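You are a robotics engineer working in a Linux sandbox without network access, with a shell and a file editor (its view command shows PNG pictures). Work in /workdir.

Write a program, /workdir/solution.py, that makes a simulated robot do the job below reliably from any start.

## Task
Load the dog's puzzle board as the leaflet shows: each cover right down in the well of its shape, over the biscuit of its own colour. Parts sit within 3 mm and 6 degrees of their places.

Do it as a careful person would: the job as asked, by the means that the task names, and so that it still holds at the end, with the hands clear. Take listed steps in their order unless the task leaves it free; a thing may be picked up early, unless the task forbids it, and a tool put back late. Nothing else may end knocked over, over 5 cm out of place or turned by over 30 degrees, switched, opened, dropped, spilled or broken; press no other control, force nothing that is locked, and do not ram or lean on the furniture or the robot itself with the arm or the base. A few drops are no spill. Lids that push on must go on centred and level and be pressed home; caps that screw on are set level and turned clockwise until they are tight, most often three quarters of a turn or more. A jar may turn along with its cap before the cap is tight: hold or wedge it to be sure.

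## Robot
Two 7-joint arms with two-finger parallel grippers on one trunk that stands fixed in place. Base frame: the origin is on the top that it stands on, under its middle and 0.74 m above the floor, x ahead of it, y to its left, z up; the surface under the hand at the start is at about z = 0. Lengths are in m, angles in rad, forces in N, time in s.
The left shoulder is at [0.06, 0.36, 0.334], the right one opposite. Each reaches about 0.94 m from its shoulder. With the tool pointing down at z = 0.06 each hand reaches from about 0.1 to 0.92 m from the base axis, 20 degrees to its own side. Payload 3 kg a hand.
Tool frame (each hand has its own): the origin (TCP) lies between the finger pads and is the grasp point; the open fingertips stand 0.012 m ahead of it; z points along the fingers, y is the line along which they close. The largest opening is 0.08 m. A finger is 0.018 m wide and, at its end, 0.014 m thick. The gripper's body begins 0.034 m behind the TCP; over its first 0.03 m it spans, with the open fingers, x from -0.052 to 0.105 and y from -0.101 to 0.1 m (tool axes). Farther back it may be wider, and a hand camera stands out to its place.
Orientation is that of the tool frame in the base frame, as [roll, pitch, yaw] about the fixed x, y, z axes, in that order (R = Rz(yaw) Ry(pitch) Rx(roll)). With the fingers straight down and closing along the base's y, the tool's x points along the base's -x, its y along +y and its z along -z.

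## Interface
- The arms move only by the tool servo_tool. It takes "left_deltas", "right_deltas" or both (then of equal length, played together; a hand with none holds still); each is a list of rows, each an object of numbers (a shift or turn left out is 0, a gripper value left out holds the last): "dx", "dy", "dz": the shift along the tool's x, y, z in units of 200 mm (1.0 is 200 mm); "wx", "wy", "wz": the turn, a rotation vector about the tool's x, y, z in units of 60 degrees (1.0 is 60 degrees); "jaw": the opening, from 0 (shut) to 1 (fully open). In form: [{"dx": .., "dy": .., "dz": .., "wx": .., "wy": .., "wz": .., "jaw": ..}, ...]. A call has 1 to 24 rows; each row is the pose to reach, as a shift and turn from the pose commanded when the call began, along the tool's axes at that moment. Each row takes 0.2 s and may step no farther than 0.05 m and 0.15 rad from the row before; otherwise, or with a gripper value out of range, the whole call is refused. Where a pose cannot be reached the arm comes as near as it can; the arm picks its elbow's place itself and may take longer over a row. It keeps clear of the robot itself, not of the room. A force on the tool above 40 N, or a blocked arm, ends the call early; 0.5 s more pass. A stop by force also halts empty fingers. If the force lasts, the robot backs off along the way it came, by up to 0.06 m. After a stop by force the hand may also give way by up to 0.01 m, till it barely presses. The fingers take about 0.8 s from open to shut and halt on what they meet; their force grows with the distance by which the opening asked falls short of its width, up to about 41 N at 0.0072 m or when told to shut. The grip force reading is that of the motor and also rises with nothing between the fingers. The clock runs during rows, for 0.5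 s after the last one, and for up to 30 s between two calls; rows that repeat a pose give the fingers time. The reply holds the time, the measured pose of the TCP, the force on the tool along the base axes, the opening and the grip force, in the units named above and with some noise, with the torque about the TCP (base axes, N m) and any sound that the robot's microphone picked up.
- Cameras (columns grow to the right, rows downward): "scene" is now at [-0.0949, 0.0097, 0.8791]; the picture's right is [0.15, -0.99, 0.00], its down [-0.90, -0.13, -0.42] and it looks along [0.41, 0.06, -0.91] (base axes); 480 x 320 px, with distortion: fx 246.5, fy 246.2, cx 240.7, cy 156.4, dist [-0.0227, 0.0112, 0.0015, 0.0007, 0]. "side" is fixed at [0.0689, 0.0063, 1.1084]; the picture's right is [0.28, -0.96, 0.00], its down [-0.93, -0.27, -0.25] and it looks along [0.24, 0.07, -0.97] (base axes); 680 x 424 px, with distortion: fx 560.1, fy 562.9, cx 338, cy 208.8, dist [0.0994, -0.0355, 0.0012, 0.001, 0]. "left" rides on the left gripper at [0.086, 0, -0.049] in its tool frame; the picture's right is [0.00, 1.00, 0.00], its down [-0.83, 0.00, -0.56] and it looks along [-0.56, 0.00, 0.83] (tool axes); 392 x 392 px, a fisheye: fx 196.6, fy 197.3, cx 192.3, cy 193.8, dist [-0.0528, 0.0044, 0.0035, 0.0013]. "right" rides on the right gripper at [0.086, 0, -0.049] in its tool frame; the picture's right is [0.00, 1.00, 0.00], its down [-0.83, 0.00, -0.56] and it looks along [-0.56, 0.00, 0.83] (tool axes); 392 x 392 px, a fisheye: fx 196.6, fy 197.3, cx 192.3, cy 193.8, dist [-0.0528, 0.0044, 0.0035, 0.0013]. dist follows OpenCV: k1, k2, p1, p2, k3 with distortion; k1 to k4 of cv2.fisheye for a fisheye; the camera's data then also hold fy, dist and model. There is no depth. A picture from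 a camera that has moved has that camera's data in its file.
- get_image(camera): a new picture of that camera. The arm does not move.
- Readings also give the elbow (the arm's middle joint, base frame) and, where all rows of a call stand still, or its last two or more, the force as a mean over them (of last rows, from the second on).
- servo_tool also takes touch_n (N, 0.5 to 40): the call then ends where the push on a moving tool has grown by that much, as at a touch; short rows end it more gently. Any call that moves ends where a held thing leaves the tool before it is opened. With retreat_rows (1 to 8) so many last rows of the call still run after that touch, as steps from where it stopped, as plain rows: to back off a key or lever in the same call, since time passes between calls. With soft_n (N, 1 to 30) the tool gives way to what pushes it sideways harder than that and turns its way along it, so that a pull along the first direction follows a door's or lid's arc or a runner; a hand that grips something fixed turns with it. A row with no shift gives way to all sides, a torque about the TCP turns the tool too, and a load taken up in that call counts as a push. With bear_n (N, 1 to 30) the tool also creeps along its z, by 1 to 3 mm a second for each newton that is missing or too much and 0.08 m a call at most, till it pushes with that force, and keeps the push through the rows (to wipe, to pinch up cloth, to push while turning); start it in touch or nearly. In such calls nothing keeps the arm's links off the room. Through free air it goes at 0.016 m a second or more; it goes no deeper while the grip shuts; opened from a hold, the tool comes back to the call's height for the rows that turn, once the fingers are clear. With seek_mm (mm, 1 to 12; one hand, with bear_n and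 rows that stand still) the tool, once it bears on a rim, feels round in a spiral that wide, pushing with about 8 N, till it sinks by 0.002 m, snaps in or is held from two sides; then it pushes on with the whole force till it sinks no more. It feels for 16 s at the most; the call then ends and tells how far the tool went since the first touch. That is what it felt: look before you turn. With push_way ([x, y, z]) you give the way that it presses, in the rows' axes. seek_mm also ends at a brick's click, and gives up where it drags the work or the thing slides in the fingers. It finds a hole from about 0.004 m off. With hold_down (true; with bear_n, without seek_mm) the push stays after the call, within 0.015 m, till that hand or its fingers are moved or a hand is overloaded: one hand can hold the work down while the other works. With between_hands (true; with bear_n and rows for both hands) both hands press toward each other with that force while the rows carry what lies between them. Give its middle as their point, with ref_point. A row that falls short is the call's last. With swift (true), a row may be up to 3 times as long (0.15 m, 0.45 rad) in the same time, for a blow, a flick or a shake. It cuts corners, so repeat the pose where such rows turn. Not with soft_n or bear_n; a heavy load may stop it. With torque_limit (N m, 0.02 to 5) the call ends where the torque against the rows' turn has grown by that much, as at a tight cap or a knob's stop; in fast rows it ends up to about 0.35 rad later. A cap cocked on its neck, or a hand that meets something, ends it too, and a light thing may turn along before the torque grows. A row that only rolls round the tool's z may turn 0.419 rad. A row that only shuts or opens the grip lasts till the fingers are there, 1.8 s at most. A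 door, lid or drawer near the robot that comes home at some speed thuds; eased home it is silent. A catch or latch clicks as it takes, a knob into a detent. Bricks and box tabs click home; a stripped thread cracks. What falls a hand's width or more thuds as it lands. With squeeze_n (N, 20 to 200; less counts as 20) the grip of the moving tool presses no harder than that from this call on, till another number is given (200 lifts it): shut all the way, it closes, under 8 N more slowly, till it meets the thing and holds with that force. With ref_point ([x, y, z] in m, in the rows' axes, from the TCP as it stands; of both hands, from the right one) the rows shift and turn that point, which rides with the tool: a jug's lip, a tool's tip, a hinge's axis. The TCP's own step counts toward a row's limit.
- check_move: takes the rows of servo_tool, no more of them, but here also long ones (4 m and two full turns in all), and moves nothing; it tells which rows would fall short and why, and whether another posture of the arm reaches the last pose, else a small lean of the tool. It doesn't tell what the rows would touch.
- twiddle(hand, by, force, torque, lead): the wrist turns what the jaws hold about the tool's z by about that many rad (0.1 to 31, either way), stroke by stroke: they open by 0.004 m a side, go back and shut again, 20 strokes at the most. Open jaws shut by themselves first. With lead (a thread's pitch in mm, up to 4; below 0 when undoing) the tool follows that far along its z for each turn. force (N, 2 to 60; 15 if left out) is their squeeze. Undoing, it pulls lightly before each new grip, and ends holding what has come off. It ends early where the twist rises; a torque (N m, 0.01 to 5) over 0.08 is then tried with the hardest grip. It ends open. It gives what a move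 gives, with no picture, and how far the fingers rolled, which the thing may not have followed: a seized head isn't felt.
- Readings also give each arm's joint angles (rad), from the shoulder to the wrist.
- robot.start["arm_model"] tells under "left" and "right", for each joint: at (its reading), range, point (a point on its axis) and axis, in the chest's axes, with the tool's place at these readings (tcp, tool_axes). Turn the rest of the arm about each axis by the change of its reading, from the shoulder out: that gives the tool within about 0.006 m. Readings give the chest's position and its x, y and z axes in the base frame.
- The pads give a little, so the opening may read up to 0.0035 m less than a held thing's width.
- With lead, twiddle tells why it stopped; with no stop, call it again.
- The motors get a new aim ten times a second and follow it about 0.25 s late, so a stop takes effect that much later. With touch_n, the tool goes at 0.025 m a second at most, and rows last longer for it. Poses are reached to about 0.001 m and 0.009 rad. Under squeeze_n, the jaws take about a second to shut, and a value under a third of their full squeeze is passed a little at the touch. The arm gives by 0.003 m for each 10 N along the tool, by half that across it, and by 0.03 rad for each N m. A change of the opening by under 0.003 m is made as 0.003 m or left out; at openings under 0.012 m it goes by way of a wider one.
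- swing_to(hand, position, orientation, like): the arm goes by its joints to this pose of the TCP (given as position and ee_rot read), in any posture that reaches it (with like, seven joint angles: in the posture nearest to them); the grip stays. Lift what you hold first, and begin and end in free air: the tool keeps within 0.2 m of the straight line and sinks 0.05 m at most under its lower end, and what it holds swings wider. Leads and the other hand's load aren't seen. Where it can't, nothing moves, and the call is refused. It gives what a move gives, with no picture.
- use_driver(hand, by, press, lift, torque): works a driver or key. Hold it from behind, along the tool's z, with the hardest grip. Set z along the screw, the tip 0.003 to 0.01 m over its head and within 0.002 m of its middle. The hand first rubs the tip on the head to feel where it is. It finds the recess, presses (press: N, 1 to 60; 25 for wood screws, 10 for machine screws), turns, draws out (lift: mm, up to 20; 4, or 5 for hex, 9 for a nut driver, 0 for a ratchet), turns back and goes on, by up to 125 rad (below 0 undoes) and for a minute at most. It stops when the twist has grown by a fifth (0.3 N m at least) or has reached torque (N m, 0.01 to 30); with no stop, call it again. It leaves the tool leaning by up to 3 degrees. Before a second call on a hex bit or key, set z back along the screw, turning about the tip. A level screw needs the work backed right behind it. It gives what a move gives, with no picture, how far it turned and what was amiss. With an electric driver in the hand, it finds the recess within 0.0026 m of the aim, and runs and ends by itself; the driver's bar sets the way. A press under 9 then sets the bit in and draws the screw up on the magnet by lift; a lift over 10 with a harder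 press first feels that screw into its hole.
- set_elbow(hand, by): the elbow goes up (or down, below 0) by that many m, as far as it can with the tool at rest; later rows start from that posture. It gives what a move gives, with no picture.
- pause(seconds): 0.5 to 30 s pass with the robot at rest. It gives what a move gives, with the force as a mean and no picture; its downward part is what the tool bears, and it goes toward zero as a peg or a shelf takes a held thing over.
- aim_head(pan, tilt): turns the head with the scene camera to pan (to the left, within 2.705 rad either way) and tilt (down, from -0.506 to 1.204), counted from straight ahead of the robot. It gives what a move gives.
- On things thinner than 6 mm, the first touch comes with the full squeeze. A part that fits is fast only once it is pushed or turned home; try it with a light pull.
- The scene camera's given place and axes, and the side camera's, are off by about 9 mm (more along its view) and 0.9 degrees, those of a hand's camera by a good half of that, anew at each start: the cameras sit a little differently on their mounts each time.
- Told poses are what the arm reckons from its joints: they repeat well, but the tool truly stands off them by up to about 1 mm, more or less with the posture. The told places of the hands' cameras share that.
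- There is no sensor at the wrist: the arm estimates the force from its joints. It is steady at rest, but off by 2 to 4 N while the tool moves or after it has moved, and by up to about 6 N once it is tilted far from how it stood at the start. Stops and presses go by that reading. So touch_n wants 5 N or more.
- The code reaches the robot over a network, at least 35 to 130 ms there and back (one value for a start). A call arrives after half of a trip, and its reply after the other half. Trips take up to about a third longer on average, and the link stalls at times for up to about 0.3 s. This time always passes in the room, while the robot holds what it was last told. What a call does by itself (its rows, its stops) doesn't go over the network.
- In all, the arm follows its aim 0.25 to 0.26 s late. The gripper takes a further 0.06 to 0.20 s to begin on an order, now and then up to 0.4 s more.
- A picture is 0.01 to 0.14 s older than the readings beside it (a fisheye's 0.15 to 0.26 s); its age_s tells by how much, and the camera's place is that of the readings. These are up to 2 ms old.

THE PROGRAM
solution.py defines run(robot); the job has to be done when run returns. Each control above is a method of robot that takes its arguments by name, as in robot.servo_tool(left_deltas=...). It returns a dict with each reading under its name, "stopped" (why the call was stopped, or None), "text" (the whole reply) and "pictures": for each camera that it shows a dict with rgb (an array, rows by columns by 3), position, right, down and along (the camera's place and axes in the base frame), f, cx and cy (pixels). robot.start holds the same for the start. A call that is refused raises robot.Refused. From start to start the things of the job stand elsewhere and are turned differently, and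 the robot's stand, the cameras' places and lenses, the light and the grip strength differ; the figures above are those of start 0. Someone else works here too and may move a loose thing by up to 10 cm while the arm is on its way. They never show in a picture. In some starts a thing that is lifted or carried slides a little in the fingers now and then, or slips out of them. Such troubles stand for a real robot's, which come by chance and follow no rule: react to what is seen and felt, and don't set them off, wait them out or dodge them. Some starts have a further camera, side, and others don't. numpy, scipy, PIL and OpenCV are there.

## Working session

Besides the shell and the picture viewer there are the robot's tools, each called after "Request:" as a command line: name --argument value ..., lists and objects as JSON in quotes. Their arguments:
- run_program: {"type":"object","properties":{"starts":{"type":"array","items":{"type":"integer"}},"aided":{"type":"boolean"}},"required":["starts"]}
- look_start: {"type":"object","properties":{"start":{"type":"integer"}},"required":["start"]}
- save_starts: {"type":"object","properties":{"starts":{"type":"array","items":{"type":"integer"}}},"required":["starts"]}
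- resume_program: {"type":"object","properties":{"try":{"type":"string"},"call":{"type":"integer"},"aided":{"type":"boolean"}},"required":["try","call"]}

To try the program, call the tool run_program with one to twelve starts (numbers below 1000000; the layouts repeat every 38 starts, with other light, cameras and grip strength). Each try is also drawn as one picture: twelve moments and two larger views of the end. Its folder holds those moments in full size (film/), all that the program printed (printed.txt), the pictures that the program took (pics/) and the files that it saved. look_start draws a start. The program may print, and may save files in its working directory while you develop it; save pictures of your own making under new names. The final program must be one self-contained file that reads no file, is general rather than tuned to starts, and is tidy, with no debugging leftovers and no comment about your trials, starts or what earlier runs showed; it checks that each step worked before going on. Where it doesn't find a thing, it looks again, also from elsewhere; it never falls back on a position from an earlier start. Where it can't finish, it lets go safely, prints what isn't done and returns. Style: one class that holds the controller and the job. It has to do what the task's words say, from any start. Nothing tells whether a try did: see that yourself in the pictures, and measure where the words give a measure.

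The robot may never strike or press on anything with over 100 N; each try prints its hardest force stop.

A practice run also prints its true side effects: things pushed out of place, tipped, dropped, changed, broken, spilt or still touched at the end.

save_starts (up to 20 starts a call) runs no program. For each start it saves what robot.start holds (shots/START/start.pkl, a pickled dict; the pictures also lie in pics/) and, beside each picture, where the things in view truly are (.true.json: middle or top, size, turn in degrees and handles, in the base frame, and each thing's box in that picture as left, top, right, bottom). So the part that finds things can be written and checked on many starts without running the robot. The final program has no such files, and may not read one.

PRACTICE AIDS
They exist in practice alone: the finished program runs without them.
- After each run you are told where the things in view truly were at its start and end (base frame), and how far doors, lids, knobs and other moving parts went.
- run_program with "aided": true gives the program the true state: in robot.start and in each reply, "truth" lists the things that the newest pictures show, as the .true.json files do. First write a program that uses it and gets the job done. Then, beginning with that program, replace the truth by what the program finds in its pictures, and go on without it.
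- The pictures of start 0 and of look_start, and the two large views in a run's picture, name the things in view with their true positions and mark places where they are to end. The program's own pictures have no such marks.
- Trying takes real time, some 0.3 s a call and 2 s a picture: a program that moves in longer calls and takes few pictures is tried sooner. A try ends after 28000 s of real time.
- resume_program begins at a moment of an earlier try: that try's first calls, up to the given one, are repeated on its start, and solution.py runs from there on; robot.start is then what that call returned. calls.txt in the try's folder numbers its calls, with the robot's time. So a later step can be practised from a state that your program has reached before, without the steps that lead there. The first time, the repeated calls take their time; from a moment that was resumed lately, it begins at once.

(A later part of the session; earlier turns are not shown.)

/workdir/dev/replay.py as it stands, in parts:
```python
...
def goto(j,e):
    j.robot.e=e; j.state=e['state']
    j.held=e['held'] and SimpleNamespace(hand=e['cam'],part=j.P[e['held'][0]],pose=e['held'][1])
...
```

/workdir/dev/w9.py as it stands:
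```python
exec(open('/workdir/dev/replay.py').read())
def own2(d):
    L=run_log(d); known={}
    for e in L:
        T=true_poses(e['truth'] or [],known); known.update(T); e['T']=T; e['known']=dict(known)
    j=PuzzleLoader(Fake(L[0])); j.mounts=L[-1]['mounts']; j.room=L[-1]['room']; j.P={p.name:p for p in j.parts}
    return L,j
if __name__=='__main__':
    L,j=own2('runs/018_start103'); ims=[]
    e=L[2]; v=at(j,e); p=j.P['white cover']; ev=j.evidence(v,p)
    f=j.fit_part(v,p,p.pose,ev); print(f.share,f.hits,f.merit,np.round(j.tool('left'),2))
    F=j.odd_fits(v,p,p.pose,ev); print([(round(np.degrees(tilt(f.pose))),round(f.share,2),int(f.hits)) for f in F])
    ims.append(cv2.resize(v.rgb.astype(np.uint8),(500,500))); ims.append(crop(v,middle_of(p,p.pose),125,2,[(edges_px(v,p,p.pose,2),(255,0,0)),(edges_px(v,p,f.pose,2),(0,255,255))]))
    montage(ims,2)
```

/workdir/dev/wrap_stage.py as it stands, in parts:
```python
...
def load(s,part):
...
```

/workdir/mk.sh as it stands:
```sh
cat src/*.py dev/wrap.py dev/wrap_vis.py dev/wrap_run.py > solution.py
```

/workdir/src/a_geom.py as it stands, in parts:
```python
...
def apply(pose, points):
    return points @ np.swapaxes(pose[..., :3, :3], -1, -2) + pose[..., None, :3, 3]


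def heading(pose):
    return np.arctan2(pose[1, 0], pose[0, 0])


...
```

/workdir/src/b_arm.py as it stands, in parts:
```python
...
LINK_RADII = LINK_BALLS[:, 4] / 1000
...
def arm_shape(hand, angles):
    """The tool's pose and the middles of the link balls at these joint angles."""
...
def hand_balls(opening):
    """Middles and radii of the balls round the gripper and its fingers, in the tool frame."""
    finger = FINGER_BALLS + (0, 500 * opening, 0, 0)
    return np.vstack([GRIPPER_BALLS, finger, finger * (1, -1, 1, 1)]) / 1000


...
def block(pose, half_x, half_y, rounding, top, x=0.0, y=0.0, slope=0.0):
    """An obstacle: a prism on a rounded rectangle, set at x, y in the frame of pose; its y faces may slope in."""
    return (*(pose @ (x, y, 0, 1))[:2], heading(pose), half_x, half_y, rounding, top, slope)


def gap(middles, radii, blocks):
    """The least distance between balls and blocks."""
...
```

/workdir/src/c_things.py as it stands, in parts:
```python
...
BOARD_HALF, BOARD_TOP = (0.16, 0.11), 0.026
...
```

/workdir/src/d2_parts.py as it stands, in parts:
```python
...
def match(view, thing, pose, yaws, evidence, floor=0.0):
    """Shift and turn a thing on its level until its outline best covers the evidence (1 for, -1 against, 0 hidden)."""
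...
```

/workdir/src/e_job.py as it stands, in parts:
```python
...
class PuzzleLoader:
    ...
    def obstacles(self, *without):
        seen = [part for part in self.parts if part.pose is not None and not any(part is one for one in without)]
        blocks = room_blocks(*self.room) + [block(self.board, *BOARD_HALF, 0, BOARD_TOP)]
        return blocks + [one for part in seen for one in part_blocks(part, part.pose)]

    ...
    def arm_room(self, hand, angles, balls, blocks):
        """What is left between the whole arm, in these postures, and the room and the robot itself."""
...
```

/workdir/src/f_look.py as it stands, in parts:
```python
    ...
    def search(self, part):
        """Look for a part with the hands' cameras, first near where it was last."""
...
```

```bash
cd /workdir && grep -n -B6 -A8 REFUSED runs/023_start108/dev.txt | cut -c1-200 | head -60; echo; grep -n -B3 -A8 REFUSED runs/023_start109/dev.txt | cut -c1-200; echo;  grep -n -B3 -A8 REFUSED runs/023_start110/dev.txt | cut -c1-200
```

```text
11-[69] t=88 red biscuit right final=True cost 1.1 lean 0 w18 sh0
12-   [76] p12 inspect share 0.79 err [ 0.5 -0.4  0.   0.3] tilt 0
13-   [89] p13 sight [-0.1 -0.3 -0.4  0.7 -0.2] 0.76 board [0.1 0.1] 0.96 true [0.2 0.2 0.  0.4] 0
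14-   [91] down: left 3.4 [0.9, 0.0, 2.3] opening 0.0168
15-   [95] p14 inspect SEAT est [ 0.4 -0.6 -0.  -0.6] ok=True true [ 0. -1.  0. -1.] share 0.75 err [ 0.9 -0.4 -0.   0. ] tilt 0
16-[95] t=122 green biscuit left final=False cost 6.0 lean -34 w18 sh5
17:   [101] REFUSED swing_to it found no way there; nothing moved {'position': [0.12, -0.25, 0.07], 'like': [1.13, 0.69, 0.49, 2.21, 0.72, -0.41, -0.83]}
18-Trouble: it found no way there; nothing moved
19-[105] t=138 green biscuit right final=False cost 6.1 lean 50 w18 sh10
20:   [108] REFUSED swing_to it found no way there; nothing moved {'position': [0.12, -0.24, 0.07], 'like': [1.24, 0.07, 0.2, 2.99, -0.41, 0.95, -0.03]}
21-Trouble: it found no way there; nothing moved
22-[111] t=146 green biscuit left final=False cost 6.4 lean -34 w36 sh5
23:   [114] REFUSED swing_to it found no way there; nothing moved {'position': [0.13, -0.25, 0.07], 'like': [0.59, 0.81, 0.79, 2.07, 0.14, 0.36, -1.59]}
24-Trouble: it found no way there; nothing moved
25-[117] t=154 green biscuit right final=False cost 7.7 lean 50 w18 sh20
26-   [122] p18 inspect share 0.91 err [0.1 1.5 0.  1.1] tilt 0
27-   [130] down: left 2.0 [2.0, 0.0, -0.5] opening 0.0165
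28-   [134] p19 inspect share 0.95 err [ 0.5  0.8 -0.  -0.3] tilt 0
29-[134] t=175 green biscuit left final=True cost 1.2 lean 0 w18 sh0
30-   [140] p20 inspect share 0.85 err [ 0.1 -0.1  0.  -0.6] tilt 0
31-   [154] p21 sight [-0.9  0.4 -0.  -1.8  0.4] 0.78 board [-1.2 -0.3] 0.92 true [ 0.2  0.1  0.2 -0.6] 0

2-[28] t=39 black biscuit left final=False cost 6.4 lean -34 w36 sh5
3-   [35] p7 inspect share 0.7 err [ 0.9 -0.6  0.   1.7] tilt 0
4-[35] t=52 black biscuit left final=False cost 5.9 lean -34 w18 sh10
5:   [40] REFUSED swing_to it found no way there; nothing moved {'position': [0.17, -0.29, 0.07], 'like': [0.76, 0.81, 0.6, 2.06, -0.08, -0.06, -0.75]}
6-Trouble: it found no way there; nothing moved
7-[43] t=65 black biscuit left final=False cost 6.9 lean -34 w36 sh5
8-   [48] p9 inspect share 0.75 err [ 1.3 -0.7  0.  -0.7] tilt 0
9-[48] t=72 black biscuit left final=False cost 7.3 lean 50 w36 sh13
10-   [55] p10 inspect share 0.96 err [ 2.1 -1.   0.   0.2] tilt 0
11-   [63] down: left 2.0 [2.8, 1.0, 1.3] opening 0.034
12-   [67] p11 inspect share 0.94 err [ 0.9 -1.2  0.  -0.1] tilt 0
13-[67] t=103 black biscuit left final=True cost 0.8 lean 0 w18 sh0

1-   survey: missing ['black biscuit'] [-0.6 -0.3] [-1.2  2.2]
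2:   [36] REFUSED swing_to it found no way there; nothing moved {'position': [0.28, -0.26, 0.66], 'like': [0.47, -1.5, -0.06, 2.68, 0.14, 0.81, -1.89]}
3-   [36] SEARCH black biscuit 1 pics False [ 0.222 -0.421  0.   ]
4-Trouble: it found no way there; nothing moved
5-   [56] SEARCH black biscuit 3 pics [ 0.223 -0.421  0.   ] [ 0.222 -0.421  0.   ]
6-[56] t=82 black biscuit right final=False cost 5.3 lean 40 w36 sh0
7-   [59] posture off [-0.74  0.03  0.28  2.94  0.15  0.86  0.05] [-0.375, 0.031, -0.08, 2.941, 0.171, 0.869, 0.038]
8-   [61] p12 inspect share 0.89 err [ 0.8 -1.9  0.  -0.1] tilt 0
9-   [71] down: left 1.9 [1.1, -1.3, 4.6] opening 0.0348
10-   [75] p13 inspect share 0.82 err [ 1.1 -0.6  0.  -0.3] tilt 0
```

```bash
cd /workdir && cat runs/023_start110/dev.txt | cut -c1-200 | sed -n 8,75p
```

```text
   [61] p12 inspect share 0.89 err [ 0.8 -1.9  0.  -0.1] tilt 0
   [71] down: left 1.9 [1.1, -1.3, 4.6] opening 0.0348
   [75] p13 inspect share 0.82 err [ 1.1 -0.6  0.  -0.3] tilt 0
[75] t=108 black biscuit left final=True cost 1.0 lean 0 w18 sh0
   [82] p14 inspect share 0.85 err [-0.1 -0.9  0.  -0.3] tilt 0
   [91] p15 sight [ 0.4 -0.5 -0.   0.3 -0.5] 0.76 board [-0.6  0.6] 0.89 true [ 0.8 -0.2 -0.4 -0.3] 0
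   [93] down: left 3.1 [-0.1, -0.4, -1.4] opening 0.017
   [97] p16 inspect SEAT est [-1.2 -0.9  0.  -0.5] ok=True true [-0.7 -0.8  0.   0. ] share 0.69 err [-0.1 -0.9  0.   0.4] tilt 0
[97] t=139 red biscuit right final=False cost 3.1 lean -15 w18 sh0
   [104] p17 inspect share 0.76 err [-0.4 -0.9  0.  -0.2] tilt 0
   [112] down: left 1.5 [-0.7, -1.1, 3.2] opening 0.0173
   [116] p18 inspect share 0.9 err [-0.8 -0.7  0.   0.8] tilt 0
[116] t=168 red biscuit right final=True cost 0.9 lean 0 w18 sh0
   [120] p19 inspect share 0.85 err [-0.6 -0.2  0.   0. ] tilt 0
   [132] p20 sight [-0.3 -0.7 -1.5  0.1 -0.6] 0.61 board [ 0.3 -0.9] 0.94 true [-0.4 -0.4 -0.5  0. ] 0
   [134] down: left 4.2 [-0.5, 0.1, 1.2] opening 0.017
   [138] p21 inspect SEAT est [-0.3 -0.  -0.  -0.9] ok=True true [0.1 0.7 0.  0. ] share 0.78 err [-0.6 -0.9 -0.  -0.1] tilt 0
[138] t=192 green biscuit right final=False cost 6.5 lean 50 w18 sh0
   [142] p22 inspect share 0.83 err [0.1 0.5 0.  2.6] tilt 0
   [152] down: left 1.8 [0.5, 0.0, -1.6] opening 0.0173
   [156] p23 inspect share 0.83 err [-0.6 -1.6  0.  -1.2] tilt 0
[156] t=218 green biscuit right final=True cost 1.9 lean 0 w18 sh0
   [160] p24 inspect share 0.84 err [-0.2 -0.5  0.  -0.4] tilt 0
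   [178] p25 sight [ 0.4 -0.5  0.5  0.3 -0.8] 0.71 board [ 0.5 -0.8] 0.96 true [ 1.4  0.2 -0.  -0.5] 0
   [180] down: left 2.8 [0.0, -0.5, 2.6] opening 0.017
   [184] p26 inspect SEAT est [-1.6 -0.4  0.  -0.8] ok=True true [-2.1  0.1  0.   0. ] share 0.8 err [ 0.3  0.   0.  -0.1] tilt 0
[184] t=249 white biscuit right final=False cost 5.5 lean -34 w18 sh5
   [188] TRUTH moved puzzle board 5 mm from [ 0.312 -0.022  0.   ] to [ 0.312 -0.017  0.   ] turn 1 tilt 0
   [188] TRUTH moved green biscuit 10 mm from [ 0.423 -0.032  0.008] to [ 0.426 -0.022  0.008] turn -4 tilt 0
   [188] TRUTH moved red biscuit 5 mm from [ 0.33  -0.068  0.008] to [ 0.33  -0.063  0.008] turn 2 tilt 0
   [188] TRUTH moved black biscuit 5 mm from [ 0.234 -0.106  0.008] to [ 0.236 -0.101  0.008] turn 1 tilt 0
   [188] p27 inspect share 0.77 err [-0.6 -0.   0.   0.4] tilt 0
   [197] down: left 17.1 [1.4, -1.8, 1.7] opening 0.0173
   [201] p28 inspect share 0.78 err [ 0.1 -0.4  0.   0.4] tilt 0
[201] t=272 white biscuit right final=True cost 1.3 lean 0 w18 sh0
   [205] p29 inspect share 0.86 err [-0.6 -0.2  0.   0.7] tilt 0
   [216] p30 sight [-0.2 -0.1 -0.6 -0.2 -0.4] 0.71 board [-1.  5.] 0.95 true [ 0.3  0.1  0.2 -0.5] 0
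   [218] down: left 3.4 [0.9, 1.1, 2.4] opening 0.017
   [222] p31 inspect SEAT est [ 0.3 -0.5  0.   0.2] ok=True true [ 0.1 -0.7  0.   1. ] share 0.76 err [-1.  -0.4  0.  -0.1] tilt 0
[222] t=296 yellow biscuit left final=False cost 3.0 lean 0 w36 sh0
   [229] p32 inspect share 0.75 err [-0.4 -0.4 -0.  -0.4] tilt 0
   [238] down: left 1.9 [-2.5, -0.5, 0.3] opening 0.0348
   [242] p33 inspect share 0.83 err [-0.2 -0.8 -0.   0.6] tilt 0
[242] t=326 yellow biscuit left final=True cost 1.1 lean 0 w18 sh0
   [246] p34 inspect share 0.79 err [-0.  -0.8  0.   0.2] tilt 0
   [257] p35 sight [-0.5 -0.3 -0.6  0.2 -0.1] 0.71 board [ 0.5 -0.7] 0.97 true [-0.6  0.3 -0.1 -0.2] 0
   [259] down: left 3.5 [-0.9, -2.4, 0.1] opening 0.0168
   [263] p36 inspect SEAT est [-0.  -0.8  0.  -0. ] ok=True true [-1.4  0.   0.   0. ] share 0.79 err [ 0.1 -0.8  0.   0.6] tilt 0
[263] t=350 black cover right final=True cost 2.3 lean 0 w22 sh0
   [270] p37 inspect share 0.83 err [-0.5 -0.9  0.  -0.2] tilt 0
[270] t=362 black cover right final=True cost 2.3 lean 0 w22 sh0
   [274] p38 inspect share 0.79 err [-0.7 -0.6  0.  -0.8] tilt 0
   [289] p39 sight [-0.6 -1.3 -1.1 -0.4 -0.5] 0.88 board [-1.2  0.8] 0.99 true [-0.7 -0.3 -0.8 -0.8] 0
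   [291] down: left 3.1 [-1.7, 0.0, 0.5] opening 0.021
   [295] p40 inspect SEAT est [-0.1 -0.   0.   0.6] ok=True true [-0.2 -0.4  0.   1. ] share 0.79 err [-0.2 -0.   0.   0.3] tilt 0
[295] t=392 red cover left final=True cost 1.0 lean 0 w22 sh0
   [302] p41 inspect share 0.9 err [-0.4 -0.1 -0.   0.4] tilt 0
   [313] p42 sight [-1.6 -0.2 -0.  -0.6  0. ] 0.9 board [ 0.4 -0.9] 1.0 true [-0.3 -0.1  0.2  0.5] 0
   [315] down: left 3.0 [-0.6, -1.1, -0.2] opening 0.021
   [319] p43 inspect SEAT est [-0.2 -0.4  0.  -0.3] ok=True true [ 0.3 -0.6  0.   0. ] share 0.83 err [-0.8  0.3  0.   0.5] tilt 0
[319] t=426 green cover right final=True cost 0.9 lean 0 w22 sh0
   [326] p44 inspect share 0.86 err [ 0.  -0.2 -0.   0. ] tilt 0
   [338] p45 sight [-1.2 -0.5 -0.4 -0.5  0.6] 0.84 board [ 0.2 -1. ] 0.98 true [-0.5  0.2 -0.4 -0. ] 0
   [340] down: left 2.7 [-0.2, 0.2, 1.1] opening 0.021
   [344] p46 inspect SEAT est [-0.3  0.1 -0.   0. ] ok=True true [-0.3  1.1  0.   0. ] share 0.88 err [-0.5 -0.5 -0.   0. ] tilt 0
[344] t=457 white cover right final=True cost 2.8 lean -15 w22 sh1
   [348] p47 inspect share 0.68 err [ 0.5 -0.6  0.   0.9] tilt 0
   [361] p48 sight [-1.   0.2 -1.8 -1.6  0.3] 0.79 board [0.5 1.5] 0.95 true [-0.4  0.2 -0.4  0.7] 1
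```

```bash
cd /workdir && grep -n -A22 "yellow biscuit" runs/023_start111/dev.txt | cut -c1-200 | head -60; cat dev/replay.py
```

```text
34:[187] t=249 yellow biscuit left final=True cost 1.3 lean 0 w18 sh0
35-   [194] p25 inspect share 0.85 err [-0.3  0.5  0.   0.4] tilt 0
36-   [205] p26 sight [-0.5  0.5 -1.1 -1.1  0.4] 0.57 board [-1.4  0.2] 0.98 true [-0.2  1.2 -0.3 -0.5] 1
37-   [206] STOP servo_tool stopped in row 2 (left hand): the held thing left the tool; the commanded pose is now the measured one
38:Trouble: the yellow biscuit slipped out of the fingers
39:   [218] SEARCH yellow biscuit 1 pics [0.3   0.067 0.008] [0.301 0.066 0.008]
40-[218] t=289 black cover left final=True cost 1.5 lean 0 w22 sh0
41-   [222] p30 inspect share 0.82 err [-0.3  0.2  0.  -0.4] tilt 0
42-   [238] p31 sight [ 0.6  1.  -0.1 -0.7  0.2] 0.86 board [-0.2 -0.8] 0.97 true [1.1 0.6 0.  0.1] 0
43-   [240] down: left 3.2 [-1.0, -2.1, 1.0] opening 0.0209
44-   [244] p32 inspect SEAT est [ 0.  -0.7  0.   0.1] ok=True true [-0.8 -1.9  0.   0. ] share 0.75 err [-0.4  0.4  0.  -0.7] tilt 0
45-[244] t=318 red cover left final=True cost 1.1 lean 0 w22 sh0
46-   [248] p33 inspect share 0.92 err [-0.5  0.7 -0.  -0.2] tilt 0
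47-   [261] p34 sight [ 0.   0.9  0.1 -0.6 -0.2] 0.9 board [-0.4 -0.3] 0.97 true [ 0.7  1.1  0.2 -0.8] 0
48-   [263] down: left 3.0 [-1.0, 0.4, 0.0] opening 0.0209
49-   [267] p35 inspect SEAT est [-0.8  0.6  0.   0.1] ok=True true [-1.  -0.9  0.   0. ] share 0.84 err [-0.   0.5  0.  -0.6] tilt 0
50-[267] t=345 green cover left final=True cost 0.9 lean 0 w22 sh0
51-   [271] p36 inspect share 0.87 err [-0.1  0.8 -0.   0. ] tilt 0
52-   [281] p37 sight [-0.3  0.8  1.1 -0.1  2. ] 0.88 board [-0.8  0.1] 0.98 true [ 0.4  0.9 -0.1  0. ] 0
53-   [283] down: left 1.7 [0.7, -1.6, 0.2] opening 0.0209
54-   [287] p38 inspect SEAT est [ 0.2  0.9 -0.   0. ] ok=True true [0.8 0.1 0.  0. ] share 0.8 err [-0.4 -0.3 -0.   0. ] tilt 0
55-[287] t=368 white cover left final=True cost 1.4 lean 0 w22 sh0
56-   [291] p39 inspect share 0.87 err [-0.2 -0.1  0.  -0.8] tilt 0
57-[291] t=373 white cover left final=True cost 1.5 lean 0 w22 sh0
58-   [295] p40 inspect share 0.77 err [-0.1 -0.   0.  -1.5] tilt 0
59-   [313] p41 sight [ 0.8 -0.1 -0.8 -0.6 -0.8] 0.84 board [0.9 0.2] 0.98 true [ 0.5  0.6  0.2 -1.3] 0
60-   [315] down: left 3.8 [-0.5, -0.5, 0.0] opening 0.0209
61-   [319] p42 inspect SEAT est [-0.2 -0.2  0.  -0.2] ok=True true [-0.4  0.1  0.   0. ] share 0.69 err [-1.  -0.2  0.  -0.8] tilt 0
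exec(open('/workdir/dev/v2.py').read().rsplit("\nif __name__",1)[0])
np.set_printoptions(precision=1,suppress=True,linewidth=170)
LIM=pickle.load(open('/workdir/shots/0/start.pkl','rb'))['arm_model']
class Fake:
    Refused=KeyError
    def __init__(s,e): s.e=e; s.start=dict(e['state'],arm_model=LIM)
    def pause(s,**k): return s.e['state']
    def get_image(s,camera): return dict(pictures={camera:s.e['pic']})
def perr(p,A,T):
    d=np.r_[1000*(A-T)[:3,3],0 if p.sides==ROUND else np.degrees(wrap(heading(A)-heading(T),2*np.pi/p.sides))]; return d
def job_for(L):
    K={}
    for e in L[::-1]: K.update(e['T'])
    j=PuzzleLoader(Fake(L[0])); j.mounts=L[0]['m']; j.board=L[0]['b']; toys=K['dog toys carton']
    j.room=[K['leaflet']@flat(0,-.0885,0),toys,K.get('dog leads carton',flat(.005,-.89,0)@toys)]; j.P={p.name:p for p in j.parts}
    return j
def goto(j,e):
    j.robot.e=e; j.state=e['state']
    j.held=e['held'] and SimpleNamespace(hand=e['cam'],part=j.P[e['held'][0]],pose=e['held'][1])
def edges_px(v,p,T,k=2): return project(v,apply(T,seen_edges(p,(np.linalg.inv(T)@v.pose)[:3,3])[0][::k]))
def show(j,v,p,T,est,label,size=240,ev=None):
    P=T[:3,3]+UP*p.middle[2]; half=int(np.linalg.norm(np.vstack(outlines(v,p,T))-project(v,P[None]),axis=1).max()*1.5)
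    lines=[(edges_px(v,p,T,3),(255,0,0))]+([(edges_px(v,p,est,2),(0,255,255))] if est is not None else [])
    k=max(1,round(size/2/half)); a=cv2.resize(crop(v,P,half,k,lines),(size,size),interpolation=cv2.INTER_AREA)
    w=SimpleNamespace(**vars(v)); w.rgb=np.dstack([127+127*(j.evidence(v,p) if ev is None else ev)]*3)
    b=cv2.resize(crop(w,P,half,k,lines[:1],1),(size,size)); cv2.putText(a,label,(3,14),0,.45,(255,255,255)); return np.vstack([a,b])
def own(s):
    L=run_log(s); known={}
    for e in L:
        T=true_poses(e['truth'] or [],known); known.update(T); e['T']=T; e['known']=dict(known); e['m']=L[-1]['mounts']; e['b']=L[min(8,len(L)-1)]['board']
    j=job_for(L); return L,j
def at(j,e):
    goto(j,e); j.board=e['board']
    for p in j.parts: p.pose=e['parts'][p.name]
    return j.look(e['cam'])
```

```bash
cd /workdir && sed -n 180,190p runs/023_start110/calls.txt; cat > dev/y1.py <<'E'
exec(open('/workdir/dev/w9.py').read().rsplit("\nif __name__",1)[0])
np.set_printoptions(precision=3,suppress=True,linewidth=170)
L,j=own2('runs/023_start110')
a,b=L[26],L[27]
qa,qb=[np.array(e['state']['right_joint angles']) for e in (a,b)]
print(qa,qb,a['state']['right_opening'],b['state']['right_opening'], a['state']['t'],b['state']['t'])
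goto(j,a); j.board=a['board']
for p in j.parts: p.pose=a['parts'][p.name]
balls=hand_balls(b['state']['right_opening']); blocks=j.obstacles()
for t in np.linspace(0,1,21):
    q=qa+(qb-qa)*t; T,links=arm_shape('right',q)
    m=apply(T,balls[:,:3])
    print(round(t,2),T[:3,3],T[:3,2],'room %.4f'%j.arm_room('right',q,balls,blocks),'lowest %.3f'%(m[:,2]-balls[:,3]).min(),'board gap %.3f'%gap(m,balls[:,3],[block(j.board,*BOARD_HALF,0,BOARD_TOP)]), 'links %.3f'%gap(links,LINK_RADII,[block(j.board,*BOARD_HALF,0,BOARD_TOP)]))
print(j.board[:3,3],np.degrees(heading(j.board)))
print(a['state']['text'][:600]); print(b['state']['text'][:600])
E
OMP_NUM_THREADS=1 python dev/y1.py
```

```text
180 246.2 s servo_tool
181 247.4 s servo_tool
182 248.6 s pause
183 248.7 s get_image
184 250.8 s servo_tool
185 253.3 s swing_to
186 254.4 s pause
187 254.6 s get_image
188 255.7 s servo_tool
189 255.8 s check_move
190 257.8 s servo_tool
[ 0.649  0.321  0.075  2.424 -0.051  0.393  0.4  ] [ 0.698  0.768  0.682  2.224 -0.175 -0.096 -0.771] 0.022 0.038 248.6 254.4
0.0 [ 0.425 -0.031  0.079] [ 0.001  0.006 -1.   ] room 0.0387 lowest 0.067 board gap 0.041 links 0.145
0.05 [ 0.416 -0.014  0.074] [ 0.003  0.023 -1.   ] room 0.0331 lowest 0.061 board gap 0.035 links 0.140
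0.1 [0.406 0.002 0.069] [ 0.003  0.041 -0.999] room 0.0278 lowest 0.056 board gap 0.030 links 0.135
0.15 [0.395 0.019 0.065] [ 0.002  0.061 -0.998] room 0.0227 lowest 0.051 board gap 0.025 links 0.130
0.2 [0.384 0.035 0.06 ] [-0.002  0.082 -0.997] room 0.0180 lowest 0.046 board gap 0.020 links 0.126
0.25 [0.371 0.052 0.056] [-0.007  0.104 -0.995] room 0.0136 lowest 0.042 board gap 0.016 links 0.121
0.3 [0.358 0.068 0.053] [-0.014  0.126 -0.992] room 0.0097 lowest 0.038 board gap 0.012 links 0.118
0.35 [0.344 0.083 0.05 ] [-0.023  0.15  -0.988] room 0.0062 lowest 0.034 board gap 0.008 links 0.114
0.4 [0.329 0.099 0.047] [-0.034  0.175 -0.984] room 0.0032 lowest 0.031 board gap 0.005 links 0.111
0.45 [0.314 0.114 0.045] [-0.046  0.2   -0.979] room 0.0009 lowest 0.029 board gap 0.003 links 0.108
0.5 [0.298 0.129 0.043] [-0.061  0.225 -0.972] room 0.0116 lowest 0.027 board gap 0.014 links 0.105
0.55 [0.281 0.143 0.042] [-0.077  0.251 -0.965] room 0.0261 lowest 0.026 board gap 0.031 links 0.105
0.6 [0.264 0.157 0.042] [-0.095  0.277 -0.956] room 0.0258 lowest 0.026 board gap 0.035 links 0.106
0.65 [0.247 0.17  0.043] [-0.114  0.303 -0.946] room 0.0263 lowest 0.026 board gap 0.032 links 0.109
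0.7 [0.229 0.183 0.044] [-0.134  0.33  -0.935] room 0.0243 lowest 0.028 board gap 0.029 links 0.113
0.75 [0.211 0.196 0.046] [-0.156  0.356 -0.922] room 0.0261 lowest 0.030 board gap 0.031 links 0.119
0.8 [0.193 0.208 0.049] [-0.178  0.382 -0.907] room 0.0328 lowest 0.033 board gap 0.038 links 0.126
0.85 [0.174 0.219 0.052] [-0.202  0.407 -0.891] room 0.0367 lowest 0.037 board gap 0.049 links 0.126
0.9 [0.156 0.23  0.056] [-0.227  0.433 -0.873] room 0.0305 lowest 0.042 board gap 0.062 links 0.125
0.95 [0.137 0.24  0.062] [-0.252  0.458 -0.853] room 0.0145 lowest 0.047 board gap 0.076 links 0.126
1.0 [0.119 0.25  0.068] [-0.277  0.482 -0.831] room 0.0002 lowest 0.051 board gap 0.092 links 0.127
[ 0.312 -0.023  0.   ] -158.33991901167522
t: 248.6
left_position: [0.481, 0.3588, 0.5985]
left_ee_rot: [3.14, -0.002, 3.142]
left_contact_force: [-1.9, -2.6, 0.0]
left_mean force: [-1.94, -2.64, -0.06]
left_moment: [0.19, -0.25, -0.05]
left_opening: 0.022
left_grip_force: 0.0
left_joint angles: [0.005, -0.351, 0.0, 1.751, -0.002, 1.744, 0.003]
left_elbow: [0.0291, 0.36, 0.6589]
right_position: [0.4253, -0.0314, 0.079]
right_ee_rot: [3.137, 0.004, -2.775]
right_contact_force: [-1.1, -0.8, 1.6]
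right_mean force: [-1.16, -0.76, 1.6]
right_moment: [0.05, -0.04, -0.05]
right_opening: 0.022
right_grip_force: 0.1
right_joint angles: [0.649, 
t: 254.4
left_position: [0.481, 0.3589, 0.5985]
left_ee_rot: [3.14, -0.002, 3.142]
left_contact_force: [-2.0, -2.4, -0.1]
left_mean force: [-1.97, -2.59, -0.1]
left_moment: [0.23, -0.29, -0.03]
left_opening: 0.022
left_grip_force: 0.0
left_joint angles: [0.005, -0.351, -0.002, 1.751, -0.002, 1.744, 0.003]
left_elbow: [0.0291, 0.36, 0.6589]
right_position: [0.1198, 0.2507, 0.068]
right_ee_rot: [-3.141, 0.59, -1.053]
right_contact_force: [-0.3, 0.9, 2.3]
right_mean force: [-0.3, 0.89, 2.25]
right_moment: [-0.31, 0.04, -0.14]
right_opening: 0.038
right_grip_force: 0.0
right_joint angles: [0.698, 
```

View /workdir/runs/023_start110/film.png

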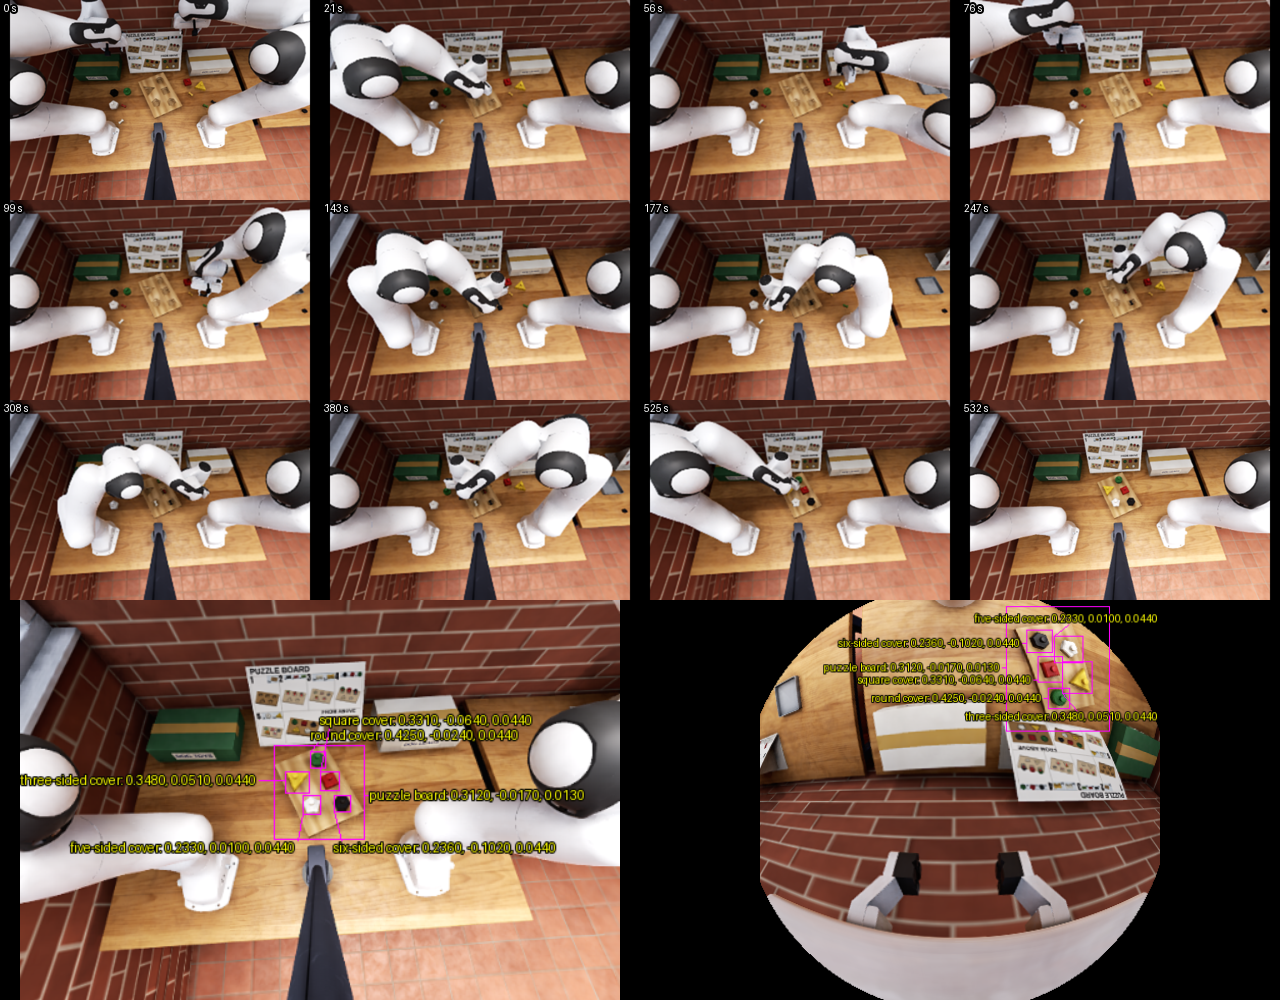

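```bash
cd /workdir && cat dev/wrap_stage.py dev/mkres.py dev/ed.py; python - <<'E'
import pickle,re,glob,numpy as np
print(pickle.load(open('/workdir/shots/0/start.pkl','rb'))['arm_model']['right']['range'])
R={}
for f in sorted(glob.glob('runs/02[1-3]*/dev.txt')+glob.glob('runs/01[5-8]*/dev.txt')):
    cur=None
    for l in open(f):
        m=re.match(r'\[\d+\] t=\d+ (\w+) (\w+)',l)
        if m: cur=m.groups()
        m=re.search(r'SEAT est \[(.*?)\] ok=True',l)
        if m: R.setdefault(cur[1],[]).append([float(x) for x in m.group(1).split()])
for k,v in R.items():
    v=np.array(v); d=np.hypot(v[:,0],v[:,1]); print(k,len(v),'xy',np.percentile(d,[50,90,99,100]).round(1),'yaw',np.percentile(abs(v[:,3]),[50,90,99,100]).round(1))
E
```

```text
STAGE={}
_load=Dev.load
def load(s,part):
    k=STAGE.pop(part.name,None)
    if k is not None and part.pose is not None:
        B=s.obstacles(part); rng=np.random.default_rng(int(s.state['t']*10))
        for _ in range(4):
            T=np.array([flat(*sp[:2],y)@resting(part,part.tipped[k]) for sp in islice(s.free_spots(part,B),6) for y in np.arange(8)*np.pi/4])
            pl=s.plan(part,part.pose,T,B,25,rng.uniform(0,2,len(T)))
            print('   STAGE',part.name,k,pl and round(pl.cost,1))
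            if not pl: break
            try:
                if s.take(pl):
                    s.travel(pl.hand,pl.end.angles); s.lift=pl.end.lift; s.set_down(pl.target); s.lose(part,part.pose); break
            except s.troubles as e: print('   STAGE',e); s.attempt(s.let_go); break
    _load(s,part)
Dev.load=load
exec(open('/workdir/dev/replay.py').read())
L,j=own(sys.argv[1]); e=L[int(sys.argv[2])]
S=dict(board=e['board'].tolist(),room=[r.tolist() for r in e.get('room') or j.room],mounts={k:v.tolist() for k,v in e['mounts'].items()},parts={k:v is not None and v.tolist() for k,v in e['parts'].items()},range=np.array(LIM['right']['range']).tolist())
os.system('sh mk.sh')
open('solution.py','a').write(f'''
S={S!r}
_init=Dev.__init__
def init(s,robot):
    robot.start=dict(robot.start,arm_model=dict(right=dict(range=S['range']))); _init(s,robot)
    s.board=np.array(S['board']); s.room=list(np.array(S['room'])); s.mounts={{k:np.array(v) for k,v in S['mounts'].items()}}
    for p in s.parts:
        if S['parts'][p.name]: p.pose=np.array(S['parts'][p.name]); p.blur=.001
        else: s.lose(p,s.tool('left'))
Dev.__init__=init
Dev.begin=lambda s,a:None
''')
def sub(p,*pairs):
    s=open(p).read()
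    for a,b in zip(pairs[::2],pairs[1::2]):
        assert s.count(a)==1,(p,a,s.count(a)); s=s.replace(a,b)
    open(p,'w').write(s)
def between(p,a,b,new):
    s=open(p).read(); i=s.index(a); j=s.index(b,i) if b else len(s); open(p,'w').write(s[:i]+new+s[j:])
[[-2.86234, 2.86234], [-1.72788, 1.72788], [-2.86234, 2.86234], [0.10472, 3.03687], [-2.86234, 2.86234], [-0.57596, 3.12414], [-3.64774, 2.07694]]
biscuit 78 xy [0.7 1.3 1.6 1.6] yaw [0.5 1.3 1.7 1.9]
cover 80 xy [0.6 1.2 1.8 1.8] yaw [0.2 0.5 0.8 0.9]
```

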